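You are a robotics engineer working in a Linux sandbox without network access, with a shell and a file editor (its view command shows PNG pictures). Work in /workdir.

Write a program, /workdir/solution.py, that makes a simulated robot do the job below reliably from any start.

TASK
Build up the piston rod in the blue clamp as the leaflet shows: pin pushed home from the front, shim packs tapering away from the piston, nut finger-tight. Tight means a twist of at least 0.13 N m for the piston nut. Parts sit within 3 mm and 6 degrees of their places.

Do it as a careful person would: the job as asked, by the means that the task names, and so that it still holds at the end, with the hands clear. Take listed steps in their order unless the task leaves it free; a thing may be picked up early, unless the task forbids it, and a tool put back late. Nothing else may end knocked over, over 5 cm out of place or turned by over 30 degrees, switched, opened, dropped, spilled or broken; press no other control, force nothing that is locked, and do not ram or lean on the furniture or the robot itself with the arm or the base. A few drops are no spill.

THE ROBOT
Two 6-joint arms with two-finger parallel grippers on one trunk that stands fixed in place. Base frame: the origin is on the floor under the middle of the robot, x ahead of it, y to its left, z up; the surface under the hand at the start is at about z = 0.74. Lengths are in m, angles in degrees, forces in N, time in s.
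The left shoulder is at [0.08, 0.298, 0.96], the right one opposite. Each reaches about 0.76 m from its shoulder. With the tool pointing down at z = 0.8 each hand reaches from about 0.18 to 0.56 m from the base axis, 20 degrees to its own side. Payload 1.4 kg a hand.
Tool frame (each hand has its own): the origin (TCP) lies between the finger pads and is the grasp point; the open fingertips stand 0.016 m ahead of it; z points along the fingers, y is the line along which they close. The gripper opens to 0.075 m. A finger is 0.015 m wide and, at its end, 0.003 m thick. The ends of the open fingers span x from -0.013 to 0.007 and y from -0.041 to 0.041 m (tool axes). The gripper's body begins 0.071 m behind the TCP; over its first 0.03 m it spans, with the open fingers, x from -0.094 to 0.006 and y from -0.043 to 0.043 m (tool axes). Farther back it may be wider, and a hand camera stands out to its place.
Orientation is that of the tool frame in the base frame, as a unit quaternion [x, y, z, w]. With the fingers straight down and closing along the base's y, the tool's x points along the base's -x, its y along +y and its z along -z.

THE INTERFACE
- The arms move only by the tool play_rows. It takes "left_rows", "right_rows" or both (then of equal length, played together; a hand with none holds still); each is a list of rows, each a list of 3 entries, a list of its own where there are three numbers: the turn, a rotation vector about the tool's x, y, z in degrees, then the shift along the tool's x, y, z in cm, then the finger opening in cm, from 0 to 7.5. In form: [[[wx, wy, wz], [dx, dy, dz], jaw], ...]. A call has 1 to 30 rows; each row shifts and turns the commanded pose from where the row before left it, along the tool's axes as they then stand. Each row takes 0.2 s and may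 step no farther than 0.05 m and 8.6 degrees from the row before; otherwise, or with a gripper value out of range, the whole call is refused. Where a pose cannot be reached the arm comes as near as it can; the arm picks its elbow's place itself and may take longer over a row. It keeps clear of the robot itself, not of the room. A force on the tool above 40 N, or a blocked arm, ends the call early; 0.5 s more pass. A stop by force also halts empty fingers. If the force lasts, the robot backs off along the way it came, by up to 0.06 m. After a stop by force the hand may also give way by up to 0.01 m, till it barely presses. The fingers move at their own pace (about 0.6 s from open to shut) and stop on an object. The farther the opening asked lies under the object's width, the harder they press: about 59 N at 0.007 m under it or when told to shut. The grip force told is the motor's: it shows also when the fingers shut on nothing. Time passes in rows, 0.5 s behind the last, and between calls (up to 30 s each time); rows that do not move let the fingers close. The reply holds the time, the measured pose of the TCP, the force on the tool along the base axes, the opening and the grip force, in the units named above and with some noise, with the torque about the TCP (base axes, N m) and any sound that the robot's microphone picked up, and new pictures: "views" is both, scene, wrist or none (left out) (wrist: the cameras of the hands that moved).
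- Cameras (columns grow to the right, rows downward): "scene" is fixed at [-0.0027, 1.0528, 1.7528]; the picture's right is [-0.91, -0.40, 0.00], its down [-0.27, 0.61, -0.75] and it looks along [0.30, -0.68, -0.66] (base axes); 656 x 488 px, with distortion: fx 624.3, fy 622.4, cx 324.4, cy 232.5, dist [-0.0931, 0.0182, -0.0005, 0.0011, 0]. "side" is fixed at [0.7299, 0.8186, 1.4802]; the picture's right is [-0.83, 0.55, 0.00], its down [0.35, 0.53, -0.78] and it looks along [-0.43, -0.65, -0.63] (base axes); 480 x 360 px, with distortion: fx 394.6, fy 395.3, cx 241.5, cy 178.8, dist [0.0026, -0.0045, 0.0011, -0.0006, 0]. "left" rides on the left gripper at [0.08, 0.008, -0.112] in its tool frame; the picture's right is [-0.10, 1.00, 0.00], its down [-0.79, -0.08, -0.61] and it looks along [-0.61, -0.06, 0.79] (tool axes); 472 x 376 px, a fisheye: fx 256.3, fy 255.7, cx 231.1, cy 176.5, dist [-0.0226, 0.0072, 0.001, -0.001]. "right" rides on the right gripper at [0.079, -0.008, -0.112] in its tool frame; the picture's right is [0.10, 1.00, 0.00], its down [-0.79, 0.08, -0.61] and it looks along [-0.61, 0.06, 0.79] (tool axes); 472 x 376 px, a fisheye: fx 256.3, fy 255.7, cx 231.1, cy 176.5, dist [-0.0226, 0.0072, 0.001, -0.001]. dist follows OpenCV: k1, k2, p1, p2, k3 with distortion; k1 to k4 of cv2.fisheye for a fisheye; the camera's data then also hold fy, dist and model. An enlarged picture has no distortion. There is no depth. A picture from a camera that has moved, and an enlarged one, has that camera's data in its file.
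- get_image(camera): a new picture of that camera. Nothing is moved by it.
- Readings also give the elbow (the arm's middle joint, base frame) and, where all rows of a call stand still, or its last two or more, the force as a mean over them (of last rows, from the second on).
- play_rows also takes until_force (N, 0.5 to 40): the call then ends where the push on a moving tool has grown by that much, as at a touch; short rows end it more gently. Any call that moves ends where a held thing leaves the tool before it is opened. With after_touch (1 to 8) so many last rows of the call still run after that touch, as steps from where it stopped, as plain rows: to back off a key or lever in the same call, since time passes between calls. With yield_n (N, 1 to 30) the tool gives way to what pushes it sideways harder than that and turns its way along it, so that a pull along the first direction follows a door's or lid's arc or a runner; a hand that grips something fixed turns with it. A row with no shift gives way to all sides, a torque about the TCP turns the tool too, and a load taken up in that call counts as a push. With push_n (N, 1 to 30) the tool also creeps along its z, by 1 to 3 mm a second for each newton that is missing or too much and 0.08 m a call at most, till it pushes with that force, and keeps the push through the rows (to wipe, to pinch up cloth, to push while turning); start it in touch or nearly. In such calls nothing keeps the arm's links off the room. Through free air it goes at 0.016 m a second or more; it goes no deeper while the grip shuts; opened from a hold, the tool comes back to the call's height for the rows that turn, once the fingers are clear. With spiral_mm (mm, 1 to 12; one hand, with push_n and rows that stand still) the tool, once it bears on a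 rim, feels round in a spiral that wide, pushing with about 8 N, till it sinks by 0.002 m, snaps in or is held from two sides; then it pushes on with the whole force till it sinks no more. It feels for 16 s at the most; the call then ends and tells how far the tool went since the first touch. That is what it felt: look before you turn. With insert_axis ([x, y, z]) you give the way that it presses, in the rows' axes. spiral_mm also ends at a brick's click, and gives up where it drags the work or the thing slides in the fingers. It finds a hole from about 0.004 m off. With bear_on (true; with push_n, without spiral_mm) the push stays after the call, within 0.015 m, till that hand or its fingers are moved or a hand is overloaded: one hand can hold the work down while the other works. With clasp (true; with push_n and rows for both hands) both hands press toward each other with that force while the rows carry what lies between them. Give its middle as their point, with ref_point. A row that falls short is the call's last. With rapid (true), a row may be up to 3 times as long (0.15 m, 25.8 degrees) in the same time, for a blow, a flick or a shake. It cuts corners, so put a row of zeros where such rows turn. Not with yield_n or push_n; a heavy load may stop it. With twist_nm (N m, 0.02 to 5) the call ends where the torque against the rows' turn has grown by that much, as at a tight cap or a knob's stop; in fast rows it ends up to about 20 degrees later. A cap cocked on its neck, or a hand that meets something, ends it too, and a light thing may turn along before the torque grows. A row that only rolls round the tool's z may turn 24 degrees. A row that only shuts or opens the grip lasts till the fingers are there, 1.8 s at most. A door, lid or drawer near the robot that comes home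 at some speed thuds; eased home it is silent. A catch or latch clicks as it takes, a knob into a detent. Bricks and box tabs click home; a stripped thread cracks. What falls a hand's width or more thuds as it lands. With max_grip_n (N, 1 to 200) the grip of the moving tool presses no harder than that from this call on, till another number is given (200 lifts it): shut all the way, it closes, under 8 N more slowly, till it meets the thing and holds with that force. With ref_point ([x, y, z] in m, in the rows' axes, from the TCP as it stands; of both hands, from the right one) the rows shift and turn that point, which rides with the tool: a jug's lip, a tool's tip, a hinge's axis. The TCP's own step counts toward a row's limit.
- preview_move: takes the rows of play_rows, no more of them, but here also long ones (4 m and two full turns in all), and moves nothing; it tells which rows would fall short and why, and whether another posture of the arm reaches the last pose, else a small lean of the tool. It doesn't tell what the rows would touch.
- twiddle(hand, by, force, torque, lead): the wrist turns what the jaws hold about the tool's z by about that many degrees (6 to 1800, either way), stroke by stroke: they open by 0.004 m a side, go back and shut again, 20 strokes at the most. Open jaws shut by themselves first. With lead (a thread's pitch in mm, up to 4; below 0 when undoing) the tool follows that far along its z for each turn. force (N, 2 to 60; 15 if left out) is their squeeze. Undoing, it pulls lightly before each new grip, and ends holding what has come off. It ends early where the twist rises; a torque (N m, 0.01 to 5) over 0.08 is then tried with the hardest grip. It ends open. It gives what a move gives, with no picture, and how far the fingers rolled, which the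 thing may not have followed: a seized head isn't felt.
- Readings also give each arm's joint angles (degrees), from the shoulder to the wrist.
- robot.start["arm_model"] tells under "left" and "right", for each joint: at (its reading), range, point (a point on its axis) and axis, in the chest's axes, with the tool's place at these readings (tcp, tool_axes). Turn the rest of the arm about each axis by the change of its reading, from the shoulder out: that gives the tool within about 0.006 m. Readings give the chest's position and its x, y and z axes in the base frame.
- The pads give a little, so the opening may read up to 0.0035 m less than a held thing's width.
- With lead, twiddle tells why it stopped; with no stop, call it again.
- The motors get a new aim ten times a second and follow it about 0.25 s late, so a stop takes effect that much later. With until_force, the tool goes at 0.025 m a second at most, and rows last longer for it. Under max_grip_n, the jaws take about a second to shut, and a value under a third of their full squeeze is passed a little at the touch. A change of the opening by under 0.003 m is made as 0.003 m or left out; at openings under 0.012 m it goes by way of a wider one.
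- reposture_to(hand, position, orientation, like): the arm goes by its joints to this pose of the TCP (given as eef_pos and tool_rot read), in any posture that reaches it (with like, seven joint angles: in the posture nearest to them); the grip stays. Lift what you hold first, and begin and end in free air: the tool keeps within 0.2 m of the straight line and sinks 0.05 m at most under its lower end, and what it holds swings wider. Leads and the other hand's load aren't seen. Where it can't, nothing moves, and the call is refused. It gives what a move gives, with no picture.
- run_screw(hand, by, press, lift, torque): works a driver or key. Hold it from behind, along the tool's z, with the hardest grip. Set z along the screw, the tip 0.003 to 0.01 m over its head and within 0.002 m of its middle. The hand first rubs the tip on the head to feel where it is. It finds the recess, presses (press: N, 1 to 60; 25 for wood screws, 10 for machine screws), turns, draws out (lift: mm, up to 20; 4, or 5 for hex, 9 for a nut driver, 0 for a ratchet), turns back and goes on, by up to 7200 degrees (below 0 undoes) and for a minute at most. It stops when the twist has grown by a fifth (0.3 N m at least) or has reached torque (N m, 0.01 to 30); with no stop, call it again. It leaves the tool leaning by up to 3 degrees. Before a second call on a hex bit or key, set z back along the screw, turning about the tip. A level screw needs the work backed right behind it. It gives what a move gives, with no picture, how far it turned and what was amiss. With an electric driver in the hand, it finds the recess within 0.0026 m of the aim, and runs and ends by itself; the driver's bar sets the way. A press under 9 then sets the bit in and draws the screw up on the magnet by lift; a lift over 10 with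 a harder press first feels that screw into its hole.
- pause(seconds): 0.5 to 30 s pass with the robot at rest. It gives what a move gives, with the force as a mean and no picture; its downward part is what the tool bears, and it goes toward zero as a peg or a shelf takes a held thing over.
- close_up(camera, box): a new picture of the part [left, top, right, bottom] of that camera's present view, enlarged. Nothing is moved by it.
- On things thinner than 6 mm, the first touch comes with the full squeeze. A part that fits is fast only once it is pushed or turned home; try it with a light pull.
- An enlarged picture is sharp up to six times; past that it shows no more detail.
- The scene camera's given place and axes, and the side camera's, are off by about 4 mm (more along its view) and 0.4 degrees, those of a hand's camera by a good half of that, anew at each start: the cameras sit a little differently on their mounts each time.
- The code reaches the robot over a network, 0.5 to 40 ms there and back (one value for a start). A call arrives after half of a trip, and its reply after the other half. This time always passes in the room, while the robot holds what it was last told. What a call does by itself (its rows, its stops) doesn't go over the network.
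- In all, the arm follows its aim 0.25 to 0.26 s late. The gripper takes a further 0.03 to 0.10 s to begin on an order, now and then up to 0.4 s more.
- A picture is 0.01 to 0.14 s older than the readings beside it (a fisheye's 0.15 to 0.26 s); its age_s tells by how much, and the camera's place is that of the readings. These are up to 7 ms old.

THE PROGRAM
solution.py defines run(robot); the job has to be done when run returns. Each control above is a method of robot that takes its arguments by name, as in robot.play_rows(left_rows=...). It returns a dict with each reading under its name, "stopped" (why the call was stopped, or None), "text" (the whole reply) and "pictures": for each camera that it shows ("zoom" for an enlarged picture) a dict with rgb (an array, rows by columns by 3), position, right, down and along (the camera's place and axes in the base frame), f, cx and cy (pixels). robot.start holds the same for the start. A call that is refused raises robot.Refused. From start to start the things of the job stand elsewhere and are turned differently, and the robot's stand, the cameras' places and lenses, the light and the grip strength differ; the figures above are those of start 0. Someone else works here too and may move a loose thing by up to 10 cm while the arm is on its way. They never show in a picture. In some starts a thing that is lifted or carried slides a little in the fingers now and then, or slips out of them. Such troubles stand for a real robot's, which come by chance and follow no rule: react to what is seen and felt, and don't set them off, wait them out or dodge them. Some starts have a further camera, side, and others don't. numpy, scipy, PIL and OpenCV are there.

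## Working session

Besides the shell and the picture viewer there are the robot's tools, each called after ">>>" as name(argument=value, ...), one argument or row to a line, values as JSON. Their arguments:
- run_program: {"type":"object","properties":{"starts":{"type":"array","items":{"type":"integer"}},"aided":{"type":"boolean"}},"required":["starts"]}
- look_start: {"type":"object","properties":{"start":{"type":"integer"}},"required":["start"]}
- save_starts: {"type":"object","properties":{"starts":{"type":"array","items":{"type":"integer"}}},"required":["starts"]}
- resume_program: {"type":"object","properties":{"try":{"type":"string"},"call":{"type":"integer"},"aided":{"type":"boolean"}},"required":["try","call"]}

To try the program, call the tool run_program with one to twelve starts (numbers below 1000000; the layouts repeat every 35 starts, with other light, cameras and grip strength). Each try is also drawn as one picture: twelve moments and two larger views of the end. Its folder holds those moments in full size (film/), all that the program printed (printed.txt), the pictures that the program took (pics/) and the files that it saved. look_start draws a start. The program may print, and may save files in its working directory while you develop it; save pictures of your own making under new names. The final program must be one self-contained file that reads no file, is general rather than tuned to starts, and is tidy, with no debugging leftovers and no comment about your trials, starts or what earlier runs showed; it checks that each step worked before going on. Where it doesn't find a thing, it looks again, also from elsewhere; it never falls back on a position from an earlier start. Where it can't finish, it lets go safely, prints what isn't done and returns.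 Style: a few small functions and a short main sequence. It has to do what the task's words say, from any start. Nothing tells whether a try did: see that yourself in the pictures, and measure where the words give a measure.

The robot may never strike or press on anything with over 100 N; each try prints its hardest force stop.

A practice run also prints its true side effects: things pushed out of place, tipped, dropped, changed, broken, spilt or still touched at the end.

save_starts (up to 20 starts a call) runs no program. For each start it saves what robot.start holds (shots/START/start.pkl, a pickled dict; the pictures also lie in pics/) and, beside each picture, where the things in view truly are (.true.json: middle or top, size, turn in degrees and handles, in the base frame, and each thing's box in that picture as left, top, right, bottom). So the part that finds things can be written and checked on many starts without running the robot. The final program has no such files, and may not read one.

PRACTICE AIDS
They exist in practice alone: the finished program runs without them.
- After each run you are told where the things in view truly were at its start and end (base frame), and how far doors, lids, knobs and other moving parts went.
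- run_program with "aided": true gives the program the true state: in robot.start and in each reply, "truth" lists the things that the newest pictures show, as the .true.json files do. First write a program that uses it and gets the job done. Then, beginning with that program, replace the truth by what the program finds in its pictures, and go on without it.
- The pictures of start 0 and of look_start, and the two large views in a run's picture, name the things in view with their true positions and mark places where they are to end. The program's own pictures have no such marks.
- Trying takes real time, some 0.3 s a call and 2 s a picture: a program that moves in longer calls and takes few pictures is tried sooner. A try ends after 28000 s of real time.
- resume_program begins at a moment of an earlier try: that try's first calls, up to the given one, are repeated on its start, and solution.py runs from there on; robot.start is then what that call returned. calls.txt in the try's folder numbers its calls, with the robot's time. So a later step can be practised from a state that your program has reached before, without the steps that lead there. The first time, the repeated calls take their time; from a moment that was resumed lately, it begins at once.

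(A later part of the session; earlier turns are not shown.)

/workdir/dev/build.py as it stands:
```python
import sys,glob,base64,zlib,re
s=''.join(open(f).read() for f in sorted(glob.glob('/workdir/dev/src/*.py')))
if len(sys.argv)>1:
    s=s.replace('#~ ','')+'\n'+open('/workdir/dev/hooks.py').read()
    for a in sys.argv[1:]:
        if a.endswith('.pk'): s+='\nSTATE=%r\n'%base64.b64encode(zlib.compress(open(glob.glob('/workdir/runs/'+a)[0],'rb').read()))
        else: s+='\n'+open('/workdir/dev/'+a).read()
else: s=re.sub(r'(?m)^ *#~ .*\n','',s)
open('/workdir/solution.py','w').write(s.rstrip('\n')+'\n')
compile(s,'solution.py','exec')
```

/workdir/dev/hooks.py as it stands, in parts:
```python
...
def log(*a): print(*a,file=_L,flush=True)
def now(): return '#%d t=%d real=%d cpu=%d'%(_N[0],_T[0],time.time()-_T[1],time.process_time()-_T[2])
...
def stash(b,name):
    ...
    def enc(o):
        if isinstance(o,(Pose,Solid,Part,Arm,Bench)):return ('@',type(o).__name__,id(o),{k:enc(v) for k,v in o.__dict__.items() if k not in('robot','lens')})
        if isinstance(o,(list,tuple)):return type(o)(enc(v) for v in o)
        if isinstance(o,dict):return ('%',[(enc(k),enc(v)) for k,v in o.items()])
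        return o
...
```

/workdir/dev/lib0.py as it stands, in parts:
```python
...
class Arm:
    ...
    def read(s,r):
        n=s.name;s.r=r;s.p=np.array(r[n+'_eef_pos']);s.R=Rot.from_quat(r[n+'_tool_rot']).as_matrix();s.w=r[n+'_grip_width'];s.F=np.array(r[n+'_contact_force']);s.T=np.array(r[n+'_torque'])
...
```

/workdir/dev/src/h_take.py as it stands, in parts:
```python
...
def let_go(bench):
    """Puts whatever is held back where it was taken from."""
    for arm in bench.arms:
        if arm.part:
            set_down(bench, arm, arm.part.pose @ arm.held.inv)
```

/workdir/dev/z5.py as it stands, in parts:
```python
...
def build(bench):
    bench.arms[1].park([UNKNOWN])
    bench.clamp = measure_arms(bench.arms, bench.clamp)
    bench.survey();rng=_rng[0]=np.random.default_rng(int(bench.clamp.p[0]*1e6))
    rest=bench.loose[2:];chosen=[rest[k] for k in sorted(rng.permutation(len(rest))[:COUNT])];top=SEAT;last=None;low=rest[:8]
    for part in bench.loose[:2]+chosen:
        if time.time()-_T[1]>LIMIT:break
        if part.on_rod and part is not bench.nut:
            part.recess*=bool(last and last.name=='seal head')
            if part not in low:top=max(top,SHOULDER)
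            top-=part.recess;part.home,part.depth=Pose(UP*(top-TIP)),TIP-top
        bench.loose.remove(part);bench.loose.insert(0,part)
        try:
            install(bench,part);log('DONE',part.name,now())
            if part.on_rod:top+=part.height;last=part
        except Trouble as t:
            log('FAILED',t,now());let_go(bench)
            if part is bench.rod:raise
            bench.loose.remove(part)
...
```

>>> run_program(
  starts=[1,3,8,9,25,27,29,32],
  aided=true,
)

```text
start 1: the program crashed; ended at 320 s after 283 calls; force stops 0; side effects: none; picture: runs/037_start1/film.png
truly, at the start (base frame, m): eyed piston rod middle [0.471, 0.256, 0.852], turned -91.0 degrees; clamp pin middle [0.471, 0.155, 0.772], turned -91.0 degrees; bump washer middle [0.421, -0.219, 0.763], turned -84.0 degrees; bump rubber middle [0.403, 0.407, 0.755], turned -39.0 degrees; end cover middle [0.262, 0.028, 0.746], turned -64.0 degrees; seal head middle [0.234, 0.396, 0.751], turned 117.0 degrees; rod seal middle [0.324, -0.117, 0.744], turned -105.0 degrees; seal keeper middle [0.285, -0.305, 0.763], turned -84.0 degrees; top-out spring middle [0.541, -0.049, 0.755], turned -131.0 degrees; spring collar middle [0.329, 0.117, 0.744], turned -11.0 degrees; stop plate middle [0.364, -0.369, 0.764], turned -84.0 degrees; small shim pack middle [0.428, -0.29, 0.763], turned -84.0 degrees; large shim pack middle [0.292, -0.377, 0.763], turned -84.0 degrees; banded piston middle [0.37, 0.209, 0.747], turned -121.0 degrees; large shim pack middle [0.356, -0.298, 0.763], turned -84.0 degrees; medium shim pack middle [0.277, -0.233, 0.763], turned -84.0 degrees
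truly, at the end (base frame, m): eyed piston rod middle [0.43, -0.07, 0.876], turned -90.0 degrees; clamp pin middle [0.419, -0.07, 0.788], turned -90.0 degrees; bump washer middle [0.421, -0.219, 0.763], turned -84.0 degrees; bump rubber middle [0.403, 0.407, 0.755], turned -39.0 degrees; end cover middle [0.346, -0.008, 0.746], turned -87.0 degrees; seal head middle [0.234, 0.396, 0.751], turned 117.0 degrees; rod seal middle [0.324, -0.117, 0.744], turned -105.0 degrees; seal keeper middle [0.285, -0.305, 0.763], turned -84.0 degrees; top-out spring middle [0.541, -0.049, 0.755], turned -131.0 degrees; spring collar middle [0.329, 0.117, 0.744], turned -11.0 degrees; stop plate middle [0.364, -0.369, 0.764], turned -84.0 degrees; small shim pack middle [0.428, -0.29, 0.763], turned -84.0 degrees; large shim pack middle [0.292, -0.377, 0.763], turned -84.0 degrees; banded piston middle [0.37, 0.209, 0.747], turned -121.0 degrees; large shim pack middle [0.356, -0.298, 0.763], turned -84.0 degrees; medium shim pack middle [0.277, -0.233, 0.763], turned -84.0 degrees
Traceback (most recent call last):
  File "solution.py", line 1681, in run
    step(bench)
    ~~~~^^^^^^^
  File "solution.py", line 1796, in build
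    install(bench,part);log('DONE',part.name,now())
    ~~~~~~~^^^^^^^^^^^^
  File "solution.py", line 1560, in install
    bench.survey()
    ~~~~~~~~~~~~^^
  File "solution.py", line 1781, in _survey2
    def _survey2(self):TRUTH.clear();_survey(self)
                                     ~~~~~~~^^^^^^
  File "solution.py", line 1203, in survey
    first.pose, first.astray = self.seek(first, views), True
                               ~~~~~~~~~^^^^^^^^^^^^^^
  File "solution.py", line 1778, in _seek2
    stash(self,'seek%d'%_N[0]);return _seek(self,part,views)
    ~~~~~^^^^^^^^^^^^^^^^^^^^^
  File "solution.py", line 1742, in stash
    pickle.dump((enc(b),_N[0],[dict(a.lens,rgb=np.zeros(a.lens['rgb'].shape,np.uint8)) for a in b.arms]),open(f'state_{name}.pk','wb'));log('STASH',name,now())
    ~~~~~~~~~~~^^^^^^^^^^^^^^^^^^^^^^^^^^^^^^^^^^^^^^^^^^^^^^^^^^^^^^^^^^^^^^^^^^^^^^^^^^^^^^^^^^^^^^^^^^^^^^^^^^^^^^^^^^^^^^^^^^^^^^^^
_pickle.PicklingError: Can't pickle <class '<run_path>.View'>: import of module '<run_path>' failed

start 3: the program crashed; ended at 244 s after 215 calls; force stops 0; side effects: none; picture: runs/037_start3/film.png
truly, at the start (base frame, m): eyed piston rod middle [0.494, 0.343, 0.852], turned -77.0 degrees; clamp pin middle [0.517, 0.246, 0.772], turned -77.0 degrees; bump washer middle [0.575, -0.139, 0.763], turned -96.0 degrees; bump rubber middle [0.333, -0.079, 0.755], turned 69.0 degrees; end cover middle [0.492, 0.139, 0.746], turned -72.0 degrees; seal head middle [0.322, 0.117, 0.751], turned 56.0 degrees; rod seal middle [0.337, 0.047, 0.744], turned -3.0 degrees; seal keeper middle [0.425, -0.196, 0.763], turned -96.0 degrees; top-out spring middle [0.608, 0.239, 0.755], turned -88.0 degrees; spring collar middle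 [0.32, 0.313, 0.744], turned 179.0 degrees; stop plate middle [0.489, -0.275, 0.764], turned -96.0 degrees; small shim pack middle [0.568, -0.211, 0.763], turned -96.0 degrees; large shim pack middle [0.417, -0.267, 0.763], turned -96.0 degrees; banded piston middle [0.385, 0.276, 0.747], turned 91.0 degrees; large shim pack middle [0.496, -0.203, 0.763], turned -96.0 degrees; medium shim pack middle [0.432, -0.124, 0.763], turned -96.0 degrees
truly, at the end (base frame, m): eyed piston rod middle [0.48, 0.03, 0.876], turned -90.0 degrees; clamp pin middle [0.362, 0.075, 0.751], turned -89.0 degrees; bump washer middle [0.575, -0.139, 0.763], turned -96.0 degrees; bump rubber middle [0.333, -0.079, 0.755], turned 69.0 degrees; end cover middle [0.492, 0.139, 0.746], turned -72.0 degrees; seal head middle [0.322, 0.117, 0.751], turned 56.0 degrees; rod seal middle [0.337, 0.047, 0.744], turned -3.0 degrees; seal keeper middle [0.425, -0.196, 0.763], turned -96.0 degrees; top-out spring middle [0.608, 0.239, 0.755], turned -88.0 degrees; spring collar middle [0.32, 0.313, 0.744], turned 179.0 degrees; stop plate middle [0.489, -0.275, 0.764], turned -96.0 degrees; small shim pack middle [0.568, -0.211, 0.763], turned -96.0 degrees; large shim pack middle [0.417, -0.267, 0.763], turned -96.0 degrees; banded piston middle [0.385, 0.276, 0.747], turned 91.0 degrees; large shim pack middle [0.496, -0.203, 0.763], turned -96.0 degrees; medium shim pack middle [0.432, -0.124, 0.763], turned -96.0 degrees
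Traceback (most recent call last):
  File "solution.py", line 1681, in run
    step(bench)
    ~~~~^^^^^^^
  File "solution.py", line 1796, in build
    install(bench,part);log('DONE',part.name,now())
    ~~~~~~~^^^^^^^^^^^^
  File "solution.py", line 1560, in install
    bench.survey()
    ~~~~~~~~~~~~^^
  File "solution.py", line 1781, in _survey2
    def _survey2(self):TRUTH.clear();_survey(self)
                                     ~~~~~~~^^^^^^
  File "solution.py", line 1203, in survey
    first.pose, first.astray = self.seek(first, views), True
                               ~~~~~~~~~^^^^^^^^^^^^^^
  File "solution.py", line 1778, in _seek2
    stash(self,'seek%d'%_N[0]);return _seek(self,part,views)
    ~~~~~^^^^^^^^^^^^^^^^^^^^^
  File "solution.py", line 1742, in stash
    pickle.dump((enc(b),_N[0],[dict(a.lens,rgb=np.zeros(a.lens['rgb'].shape,np.uint8)) for a in b.arms]),open(f'state_{name}.pk','wb'));log('STASH',name,now())
    ~~~~~~~~~~~^^^^^^^^^^^^^^^^^^^^^^^^^^^^^^^^^^^^^^^^^^^^^^^^^^^^^^^^^^^^^^^^^^^^^^^^^^^^^^^^^^^^^^^^^^^^^^^^^^^^^^^^^^^^^^^^^^^^^^^^
_pickle.PicklingError: Can't pickle <class '<run_path>.View'>: import of module '<run_path>' failed

start 8: the program crashed; ended at 309 s after 282 calls; force stops 0; side effects: none; picture: runs/037_start8/film.png
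truly, at the start (base frame, m): eyed piston rod middle [0.496, 0.342, 0.852], turned -61.0 degrees; clamp pin middle [0.546, 0.255, 0.772], turned -61.0 degrees; bump washer middle [0.527, -0.239, 0.763], turned -81.0 degrees; bump rubber middle [0.436, 0.107, 0.755], turned -157.0 degrees; end cover middle [0.372, -0.074, 0.746], turned 87.0 degrees; seal head middle [0.316, 0.047, 0.751], turned -107.0 degrees; rod seal middle [0.598, -0.15, 0.744], turned 13.0 degrees; seal keeper middle [0.397, -0.334, 0.763], turned -81.0 degrees; top-out spring middle [0.627, -0.065, 0.755], turned -112.0 degrees; spring collar middle [0.273, 0.422, 0.744], turned 126.0 degrees; stop plate middle [0.48, -0.393, 0.764], turned -81.0 degrees; small shim pack middle [0.539, -0.31, 0.763], turned -81.0 degrees; large shim pack middle [0.409, -0.405, 0.763], turned -81.0 degrees; banded piston middle [0.34, 0.145, 0.747], turned 71.0 degrees; large shim pack middle [0.468, -0.322, 0.763], turned -81.0 degrees; medium shim pack middle [0.385, -0.263, 0.763], turned -81.0 degrees
truly, at the end (base frame, m): eyed piston rod middle [0.48, -0.02, 0.876], turned -90.0 degrees; clamp pin middle [0.469, -0.021, 0.788], turned -90.0 degrees; bump washer middle [0.456, -0.131, 0.741], turned -24.0 degrees; bump rubber middle [0.436, 0.107, 0.755], turned -157.0 degrees; end cover middle [0.372, -0.074, 0.746], turned 87.0 degrees; seal head middle [0.316, 0.047, 0.751], turned -107.0 degrees; rod seal middle [0.598, -0.15, 0.744], turned 13.0 degrees; seal keeper middle [0.397, -0.334, 0.763], turned -81.0 degrees; top-out spring middle [0.627, -0.065, 0.755], turned -112.0 degrees; spring collar middle [0.273, 0.422, 0.744], turned 126.0 degrees; stop plate middle [0.48, -0.393, 0.764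], turned -81.0 degrees; small shim pack middle [0.539, -0.31, 0.763], turned -81.0 degrees; large shim pack middle [0.409, -0.405, 0.763], turned -81.0 degrees; banded piston middle [0.34, 0.145, 0.747], turned 71.0 degrees; large shim pack middle [0.468, -0.322, 0.763], turned -81.0 degrees; medium shim pack middle [0.385, -0.263, 0.763], turned -81.0 degrees
Traceback (most recent call last):
  File "solution.py", line 1681, in run
    step(bench)
    ~~~~^^^^^^^
  File "solution.py", line 1796, in build
    install(bench,part);log('DONE',part.name,now())
    ~~~~~~~^^^^^^^^^^^^
  File "solution.py", line 1560, in install
    bench.survey()
    ~~~~~~~~~~~~^^
  File "solution.py", line 1781, in _survey2
    def _survey2(self):TRUTH.clear();_survey(self)
                                     ~~~~~~~^^^^^^
  File "solution.py", line 1203, in survey
    first.pose, first.astray = self.seek(first, views), True
                               ~~~~~~~~~^^^^^^^^^^^^^^
  File "solution.py", line 1778, in _seek2
    stash(self,'seek%d'%_N[0]);return _seek(self,part,views)
    ~~~~~^^^^^^^^^^^^^^^^^^^^^
  File "solution.py", line 1742, in stash
    pickle.dump((enc(b),_N[0],[dict(a.lens,rgb=np.zeros(a.lens['rgb'].shape,np.uint8)) for a in b.arms]),open(f'state_{name}.pk','wb'));log('STASH',name,now())
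    ~~~~~~~~~~~^^^^^^^^^^^^^^^^^^^^^^^^^^^^^^^^^^^^^^^^^^^^^^^^^^^^^^^^^^^^^^^^^^^^^^^^^^^^^^^^^^^^^^^^^^^^^^^^^^^^^^^^^^^^^^^^^^^^^^^^
_pickle.PicklingError: Can't pickle <class '<run_path>.View'>: import of module '<run_path>' failed

start 9: the program crashed; ended at 309 s after 282 calls; force stops 0; side effects: none; picture: runs/037_start9/film.png
truly, at the start (base frame, m): eyed piston rod middle [0.447, 0.324, 0.852], turned -100.0 degrees; clamp pin middle [0.43, 0.225, 0.772], turned -100.0 degrees; bump washer middle [0.545, -0.182, 0.763], turned -97.0 degrees; bump rubber middle [0.276, 0.237, 0.755], turned 73.0 degrees; end cover middle [0.56, 0.025, 0.746], turned -115.0 degrees; seal head middle [0.482, 0.474, 0.751], turned -50.0 degrees; rod seal middle [0.324, 0.362, 0.744], turned -47.0 degrees; seal keeper middle [0.393, -0.236, 0.763], turned -97.0 degrees; top-out spring middle [0.361, 0.017, 0.755], turned 89.0 degrees; spring collar middle [0.226, 0.093, 0.744], turned 54.0 degrees; stop plate middle [0.456, -0.316, 0.764], turned -97.0 degrees; small shim pack middle [0.536, -0.254, 0.763], turned -97.0 degrees; large shim pack middle [0.384, -0.307, 0.763], turned -97.0 degrees; banded piston middle [0.297, 0.146, 0.747], turned 106.0 degrees; large shim pack middle [0.464, -0.245, 0.763], turned -97.0 degrees; medium shim pack middle [0.402, -0.165, 0.763], turned -97.0 degrees
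truly, at the end (base frame, m): eyed piston rod middle [0.43, 0.03, 0.876], turned -90.0 degrees; clamp pin middle [0.419, 0.03, 0.788], turned -90.0 degrees; bump washer middle [0.545, -0.182, 0.763], turned -97.0 degrees; bump rubber middle [0.347, 0.173, 0.755], turned 64.0 degrees; end cover middle [0.56, 0.025, 0.746], turned -115.0 degrees; seal head middle [0.482, 0.474, 0.751], turned -50.0 degrees; rod seal middle [0.324, 0.362, 0.744], turned -47.0 degrees; seal keeper middle [0.393, -0.236, 0.763], turned -97.0 degrees; top-out spring middle [0.361, 0.017, 0.755], turned 89.0 degrees; spring collar middle [0.226, 0.093, 0.744], turned 54.0 degrees; stop plate middle [0.456, -0.316, 0.764], turned -97.0 degrees; small shim pack middle [0.536, -0.254, 0.763], turned -97.0 degrees; large shim pack middle [0.384, -0.307, 0.763], turned -97.0 degrees; banded piston middle [0.297, 0.146, 0.747], turned 106.0 degrees; large shim pack middle [0.464, -0.245, 0.763], turned -97.0 degrees; medium shim pack middle [0.402, -0.165, 0.763], turned -97.0 degrees
Traceback (most recent call last):
  File "solution.py", line 1681, in run
    step(bench)
    ~~~~^^^^^^^
  File "solution.py", line 1796, in build
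    install(bench,part);log('DONE',part.name,now())
    ~~~~~~~^^^^^^^^^^^^
  File "solution.py", line 1560, in install
    bench.survey()
    ~~~~~~~~~~~~^^
  File "solution.py", line 1781, in _survey2
    def _survey2(self):TRUTH.clear();_survey(self)
                                     ~~~~~~~^^^^^^
  File "solution.py", line 1203, in survey
    first.pose, first.astray = self.seek(first, views), True
                               ~~~~~~~~~^^^^^^^^^^^^^^
  File "solution.py", line 1778, in _seek2
    stash(self,'seek%d'%_N[0]);return _seek(self,part,views)
    ~~~~~^^^^^^^^^^^^^^^^^^^^^
  File "solution.py", line 1742, in stash
    pickle.dump((enc(b),_N[0],[dict(a.lens,rgb=np.zeros(a.lens['rgb'].shape,np.uint8)) for a in b.arms]),open(f'state_{name}.pk','wb'));log('STASH',name,now())
    ~~~~~~~~~~~^^^^^^^^^^^^^^^^^^^^^^^^^^^^^^^^^^^^^^^^^^^^^^^^^^^^^^^^^^^^^^^^^^^^^^^^^^^^^^^^^^^^^^^^^^^^^^^^^^^^^^^^^^^^^^^^^^^^^^^^
_pickle.PicklingError: Can't pickle <class '<run_path>.View'>: import of module '<run_path>' failed

start 25: the program crashed; ended at 319 s after 290 calls; force stops 0; side effects: none; picture: runs/037_start25/film.png
truly, at the start (base frame, m): eyed piston rod middle [0.551, 0.404, 0.852], turned -76.0 degrees; clamp pin middle [0.576, 0.308, 0.772], turned -76.0 degrees; bump washer middle [0.504, -0.105, 0.763], turned -114.0 degrees; bump rubber middle [0.523, 0.601, 0.755], turned 153.0 degrees; end cover middle [0.626, 0.018, 0.746], turned 166.0 degrees; seal head middle [0.373, 0.197, 0.751], turned -117.0 degrees; rod seal middle [0.353, 0.44, 0.744], turned 163.0 degrees; seal keeper middle [0.343, -0.113, 0.763], turned -114.0 degrees; top-out spring middle [0.369, 0.045, 0.755], turned -6.0 degrees; spring collar middle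 [0.456, 0.524, 0.744], turned 23.0 degrees; stop plate middle [0.38, -0.207, 0.764], turned -114.0 degrees; small shim pack middle [0.475, -0.171, 0.763], turned -114.0 degrees; large shim pack middle [0.314, -0.178, 0.763], turned -114.0 degrees; banded piston middle [0.437, 0.316, 0.747], turned -170.0 degrees; large shim pack middle [0.409, -0.142, 0.763], turned -114.0 degrees; medium shim pack middle [0.372, -0.047, 0.763], turned -114.0 degrees
truly, at the end (base frame, m): eyed piston rod middle [0.48, 0.13, 0.876], turned -90.0 degrees; clamp pin middle [0.469, 0.13, 0.788], turned -90.0 degrees; bump washer middle [0.519, -0.026, 0.741], turned -104.0 degrees; bump rubber middle [0.523, 0.601, 0.755], turned 153.0 degrees; end cover middle [0.626, 0.018, 0.746], turned 166.0 degrees; seal head middle [0.373, 0.197, 0.751], turned -117.0 degrees; rod seal middle [0.353, 0.44, 0.744], turned 163.0 degrees; seal keeper middle [0.343, -0.112, 0.763], turned -114.0 degrees; top-out spring middle [0.369, 0.045, 0.755], turned -6.0 degrees; spring collar middle [0.456, 0.524, 0.744], turned 23.0 degrees; stop plate middle [0.38, -0.207, 0.764], turned -114.0 degrees; small shim pack middle [0.475, -0.171, 0.763], turned -114.0 degrees; large shim pack middle [0.314, -0.178, 0.763], turned -114.0 degrees; banded piston middle [0.437, 0.316, 0.747], turned -170.0 degrees; large shim pack middle [0.409, -0.142, 0.763], turned -114.0 degrees; medium shim pack middle [0.372, -0.047, 0.763], turned -114.0 degrees
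Traceback (most recent call last):
  File "solution.py", line 1681, in run
    step(bench)
    ~~~~^^^^^^^
  File "solution.py", line 1796, in build
    install(bench,part);log('DONE',part.name,now())
    ~~~~~~~^^^^^^^^^^^^
  File "solution.py", line 1560, in install
    bench.survey()
    ~~~~~~~~~~~~^^
  File "solution.py", line 1781, in _survey2
    def _survey2(self):TRUTH.clear();_survey(self)
                                     ~~~~~~~^^^^^^
  File "solution.py", line 1203, in survey
    first.pose, first.astray = self.seek(first, views), True
                               ~~~~~~~~~^^^^^^^^^^^^^^
  File "solution.py", line 1778, in _seek2
    stash(self,'seek%d'%_N[0]);return _seek(self,part,views)
    ~~~~~^^^^^^^^^^^^^^^^^^^^^
  File "solution.py", line 1742, in stash
    pickle.dump((enc(b),_N[0],[dict(a.lens,rgb=np.zeros(a.lens['rgb'].shape,np.uint8)) for a in b.arms]),open(f'state_{name}.pk','wb'));log('STASH',name,now())
    ~~~~~~~~~~~^^^^^^^^^^^^^^^^^^^^^^^^^^^^^^^^^^^^^^^^^^^^^^^^^^^^^^^^^^^^^^^^^^^^^^^^^^^^^^^^^^^^^^^^^^^^^^^^^^^^^^^^^^^^^^^^^^^^^^^^
_pickle.PicklingError: Can't pickle <class '<run_path>.View'>: import of module '<run_path>' failed

start 27: the program crashed; ended at 308 s after 280 calls; force stops 0; side effects: none; picture: runs/037_start27/film.png
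truly, at the start (base frame, m): eyed piston rod middle [0.585, 0.377, 0.852], turned -106.0 degrees; clamp pin middle [0.559, 0.281, 0.772], turned -106.0 degrees; bump washer middle [0.6, -0.179, 0.763], turned -113.0 degrees; bump rubber middle [0.3, 0.416, 0.755], turned 109.0 degrees; end cover middle [0.3, -0.113, 0.746], turned -33.0 degrees; seal head middle [0.437, 0.19, 0.751], turned -4.0 degrees; rod seal middle [0.349, 0.103, 0.744], turned -18.0 degrees; seal keeper middle [0.44, -0.19, 0.763], turned -113.0 degrees; top-out spring middle [0.326, 0.487, 0.755], turned 60.0 degrees; spring collar middle [0.307, 0.162, 0.744], turned 58.0 degrees; stop plate middle [0.478, -0.284, 0.764], turned -113.0 degrees; small shim pack middle [0.572, -0.245, 0.763], turned -113.0 degrees; large shim pack middle [0.412, -0.256, 0.763], turned -113.0 degrees; banded piston middle [0.331, 0.243, 0.747], turned -120.0 degrees; large shim pack middle [0.506, -0.218, 0.763], turned -113.0 degrees; medium shim pack middle [0.467, -0.124, 0.763], turned -113.0 degrees
truly, at the end (base frame, m): eyed piston rod middle [0.48, 0.03, 0.876], turned -90.0 degrees; clamp pin middle [0.469, 0.029, 0.788], turned -90.0 degrees; bump washer middle [0.6, -0.179, 0.763], turned -113.0 degrees; bump rubber middle [0.316, 0.292, 0.756], turned 55.0 degrees; end cover middle [0.3, -0.113, 0.746], turned -33.0 degrees; seal head middle [0.437, 0.19, 0.751], turned -4.0 degrees; rod seal middle [0.349, 0.103, 0.744], turned -18.0 degrees; seal keeper middle [0.44, -0.19, 0.763], turned -113.0 degrees; top-out spring middle [0.326, 0.487, 0.755], turned 60.0 degrees; spring collar middle [0.307, 0.162, 0.744], turned 58.0 degrees; stop plate middle [0.478, -0.284, 0.764], turned -113.0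 degrees; small shim pack middle [0.572, -0.245, 0.763], turned -113.0 degrees; large shim pack middle [0.412, -0.256, 0.763], turned -113.0 degrees; banded piston middle [0.331, 0.243, 0.747], turned -120.0 degrees; large shim pack middle [0.506, -0.218, 0.763], turned -113.0 degrees; medium shim pack middle [0.467, -0.124, 0.763], turned -113.0 degrees
Traceback (most recent call last):
  File "solution.py", line 1681, in run
    step(bench)
    ~~~~^^^^^^^
  File "solution.py", line 1796, in build
    install(bench,part);log('DONE',part.name,now())
    ~~~~~~~^^^^^^^^^^^^
  File "solution.py", line 1560, in install
    bench.survey()
    ~~~~~~~~~~~~^^
  File "solution.py", line 1781, in _survey2
    def _survey2(self):TRUTH.clear();_survey(self)
                                     ~~~~~~~^^^^^^
  File "solution.py", line 1203, in survey
    first.pose, first.astray = self.seek(first, views), True
                               ~~~~~~~~~^^^^^^^^^^^^^^
  File "solution.py", line 1778, in _seek2
    stash(self,'seek%d'%_N[0]);return _seek(self,part,views)
    ~~~~~^^^^^^^^^^^^^^^^^^^^^
  File "solution.py", line 1742, in stash
    pickle.dump((enc(b),_N[0],[dict(a.lens,rgb=np.zeros(a.lens['rgb'].shape,np.uint8)) for a in b.arms]),open(f'state_{name}.pk','wb'));log('STASH',name,now())
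    ~~~~~~~~~~~^^^^^^^^^^^^^^^^^^^^^^^^^^^^^^^^^^^^^^^^^^^^^^^^^^^^^^^^^^^^^^^^^^^^^^^^^^^^^^^^^^^^^^^^^^^^^^^^^^^^^^^^^^^^^^^^^^^^^^^^
_pickle.PicklingError: Can't pickle <class '<run_path>.View'>: import of module '<run_path>' failed

start 29: the program crashed; ended at 299 s after 281 calls; force stops 0; side effects: none; picture: runs/037_start29/film.png
truly, at the start (base frame, m): eyed piston rod middle [0.594, 0.456, 0.852], turned -98.0 degrees; clamp pin middle [0.582, 0.357, 0.772], turned -98.0 degrees; bump washer middle [0.555, 0.007, 0.763], turned -83.0 degrees; bump rubber middle [0.441, 0.49, 0.755], turned -92.0 degrees; end cover middle [0.331, 0.561, 0.746], turned -161.0 degrees; seal head middle [0.413, 0.264, 0.751], turned 135.0 degrees; rod seal middle [0.484, 0.302, 0.744], turned 23.0 degrees; seal keeper middle [0.422, -0.083, 0.763], turned -83.0 degrees; top-out spring middle [0.61, 0.204, 0.755], turned 76.0 degrees; spring collar middle [0.332, 0.479, 0.744], turned 119.0 degrees; stop plate middle [0.502, -0.145, 0.764], turned -83.0 degrees; small shim pack middle [0.564, -0.064, 0.763], turned -83.0 degrees; large shim pack middle [0.431, -0.154, 0.763], turned -83.0 degrees; banded piston middle [0.344, 0.365, 0.747], turned -97.0 degrees; large shim pack middle [0.493, -0.074, 0.763], turned -83.0 degrees; medium shim pack middle [0.412, -0.012, 0.763], turned -83.0 degrees
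truly, at the end (base frame, m): eyed piston rod middle [0.53, 0.13, 0.876], turned -90.0 degrees; clamp pin middle [0.519, 0.13, 0.788], turned -91.0 degrees; bump washer middle [0.555, 0.007, 0.763], turned -83.0 degrees; bump rubber middle [0.441, 0.49, 0.755], turned -92.0 degrees; end cover middle [0.331, 0.561, 0.746], turned -161.0 degrees; seal head middle [0.413, 0.264, 0.751], turned 135.0 degrees; rod seal middle [0.501, 0.24, 0.744], turned 15.0 degrees; seal keeper middle [0.422, -0.083, 0.763], turned -83.0 degrees; top-out spring middle [0.61, 0.204, 0.755], turned 76.0 degrees; spring collar middle [0.332, 0.479, 0.744], turned 119.0 degrees; stop plate middle [0.502, -0.145, 0.764], turned -83.0 degrees; small shim pack middle [0.564, -0.064, 0.763], turned -83.0 degrees; large shim pack middle [0.431, -0.154, 0.763], turned -83.0 degrees; banded piston middle [0.344, 0.365, 0.747], turned -97.0 degrees; large shim pack middle [0.493, -0.074, 0.763], turned -83.0 degrees; medium shim pack middle [0.412, -0.012, 0.763], turned -83.0 degrees
Traceback (most recent call last):
  File "solution.py", line 1681, in run
    step(bench)
    ~~~~^^^^^^^
  File "solution.py", line 1796, in build
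    install(bench,part);log('DONE',part.name,now())
    ~~~~~~~^^^^^^^^^^^^
  File "solution.py", line 1560, in install
    bench.survey()
    ~~~~~~~~~~~~^^
  File "solution.py", line 1781, in _survey2
    def _survey2(self):TRUTH.clear();_survey(self)
                                     ~~~~~~~^^^^^^
  File "solution.py", line 1203, in survey
    first.pose, first.astray = self.seek(first, views), True
                               ~~~~~~~~~^^^^^^^^^^^^^^
  File "solution.py", line 1778, in _seek2
    stash(self,'seek%d'%_N[0]);return _seek(self,part,views)
    ~~~~~^^^^^^^^^^^^^^^^^^^^^
  File "solution.py", line 1742, in stash
    pickle.dump((enc(b),_N[0],[dict(a.lens,rgb=np.zeros(a.lens['rgb'].shape,np.uint8)) for a in b.arms]),open(f'state_{name}.pk','wb'));log('STASH',name,now())
    ~~~~~~~~~~~^^^^^^^^^^^^^^^^^^^^^^^^^^^^^^^^^^^^^^^^^^^^^^^^^^^^^^^^^^^^^^^^^^^^^^^^^^^^^^^^^^^^^^^^^^^^^^^^^^^^^^^^^^^^^^^^^^^^^^^^
_pickle.PicklingError: Can't pickle <class '<run_path>.View'>: import of module '<run_path>' failed

start 32: the program crashed; ended at 325 s after 288 calls; force stops 0; side effects: vr cap is still touched; picture: runs/037_start32/film.png
truly, at the start (base frame, m): eyed piston rod middle [0.438, 0.318, 0.852], turned -69.0 degrees; clamp pin middle [0.475, 0.225, 0.772], turned -69.0 degrees; bump washer middle [0.434, -0.154, 0.763], turned -82.0 degrees; bump rubber middle [0.61, 0.279, 0.755], turned -16.0 degrees; end cover middle [0.248, 0.231, 0.746], turned -21.0 degrees; seal head middle [0.403, 0.463, 0.751], turned -111.0 degrees; rod seal middle [0.522, -0.034, 0.744], turned -55.0 degrees; seal keeper middle [0.302, -0.245, 0.763], turned -82.0 degrees; top-out spring middle [0.336, 0.025, 0.755], turned -6.0 degrees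; spring collar middle [0.304, 0.39, 0.744], turned -9.0 degrees; stop plate middle [0.384, -0.306, 0.764], turned -82.0 degrees; small shim pack middle [0.445, -0.225, 0.763], turned -82.0 degrees; large shim pack middle [0.312, -0.316, 0.763], turned -82.0 degrees; banded piston middle [0.32, 0.214, 0.747], turned -86.0 degrees; large shim pack middle [0.373, -0.235, 0.763], turned -82.0 degrees; medium shim pack middle [0.292, -0.174, 0.763], turned -82.0 degrees
truly, at the end (base frame, m): eyed piston rod middle [0.43, 0.03, 0.876], turned -90.0 degrees; clamp pin middle [0.419, 0.03, 0.788], turned -90.0 degrees; bump washer middle [0.434, -0.154, 0.763], turned -82.0 degrees; bump rubber middle [0.61, 0.279, 0.755], turned -16.0 degrees; end cover middle [0.064, -0.069, 0.162], turned -144.0 degrees; seal head middle [0.403, 0.463, 0.751], turned -111.0 degrees; rod seal middle [0.522, -0.034, 0.744], turned -55.0 degrees; seal keeper middle [0.302, -0.245, 0.763], turned -82.0 degrees; top-out spring middle [0.336, 0.025, 0.755], turned -6.0 degrees; spring collar middle [0.304, 0.39, 0.744], turned -9.0 degrees; stop plate middle [0.384, -0.306, 0.764], turned -82.0 degrees; small shim pack middle [0.445, -0.225, 0.763], turned -82.0 degrees; large shim pack middle [0.312, -0.316, 0.763], turned -82.0 degrees; banded piston middle [0.32, 0.214, 0.747], turned -86.0 degrees; large shim pack middle [0.373, -0.235, 0.763], turned -82.0 degrees; medium shim pack middle [0.292, -0.174, 0.763], turned -82.0 degrees
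Traceback (most recent call last):
  File "solution.py", line 1681, in run
    step(bench)
    ~~~~^^^^^^^
  File "solution.py", line 1796, in build
    install(bench,part);log('DONE',part.name,now())
    ~~~~~~~^^^^^^^^^^^^
  File "solution.py", line 1560, in install
    bench.survey()
    ~~~~~~~~~~~~^^
  File "solution.py", line 1781, in _survey2
    def _survey2(self):TRUTH.clear();_survey(self)
                                     ~~~~~~~^^^^^^
  File "solution.py", line 1203, in survey
    first.pose, first.astray = self.seek(first, views), True
                               ~~~~~~~~~^^^^^^^^^^^^^^
  File "solution.py", line 1778, in _seek2
    stash(self,'seek%d'%_N[0]);return _seek(self,part,views)
    ~~~~~^^^^^^^^^^^^^^^^^^^^^
  File "solution.py", line 1742, in stash
    pickle.dump((enc(b),_N[0],[dict(a.lens,rgb=np.zeros(a.lens['rgb'].shape,np.uint8)) for a in b.arms]),open(f'state_{name}.pk','wb'));log('STASH',name,now())
    ~~~~~~~~~~~^^^^^^^^^^^^^^^^^^^^^^^^^^^^^^^^^^^^^^^^^^^^^^^^^^^^^^^^^^^^^^^^^^^^^^^^^^^^^^^^^^^^^^^^^^^^^^^^^^^^^^^^^^^^^^^^^^^^^^^^
_pickle.PicklingError: Can't pickle <class '<run_path>.View'>: import of module '<run_path>' failed
```

```bash
cd /workdir/dev; sed -i "s/if k not in('robot','lens')/if k not in('robot','lens','first_views')/" hooks.py; cat >> hooks.py <<'E'
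import traceback
_run=run
def run(robot):
    try:_run(robot)
    except Exception:log('CRASH',traceback.format_exc())
E
python3 - <<'E'
s=open('z5.py').read()
s=s.replace("        except Trouble as t:\n            log('FAILED',t,now());let_go(bench)","        except Exception as t:\n            log('FAILED',t if isinstance(t,Trouble) else 'CRASH '+traceback.format_exc(),now());let_go(bench)")
open('z5.py','w').write(s)
E
python3 build.py z5.py
```

```text
(no output)
```

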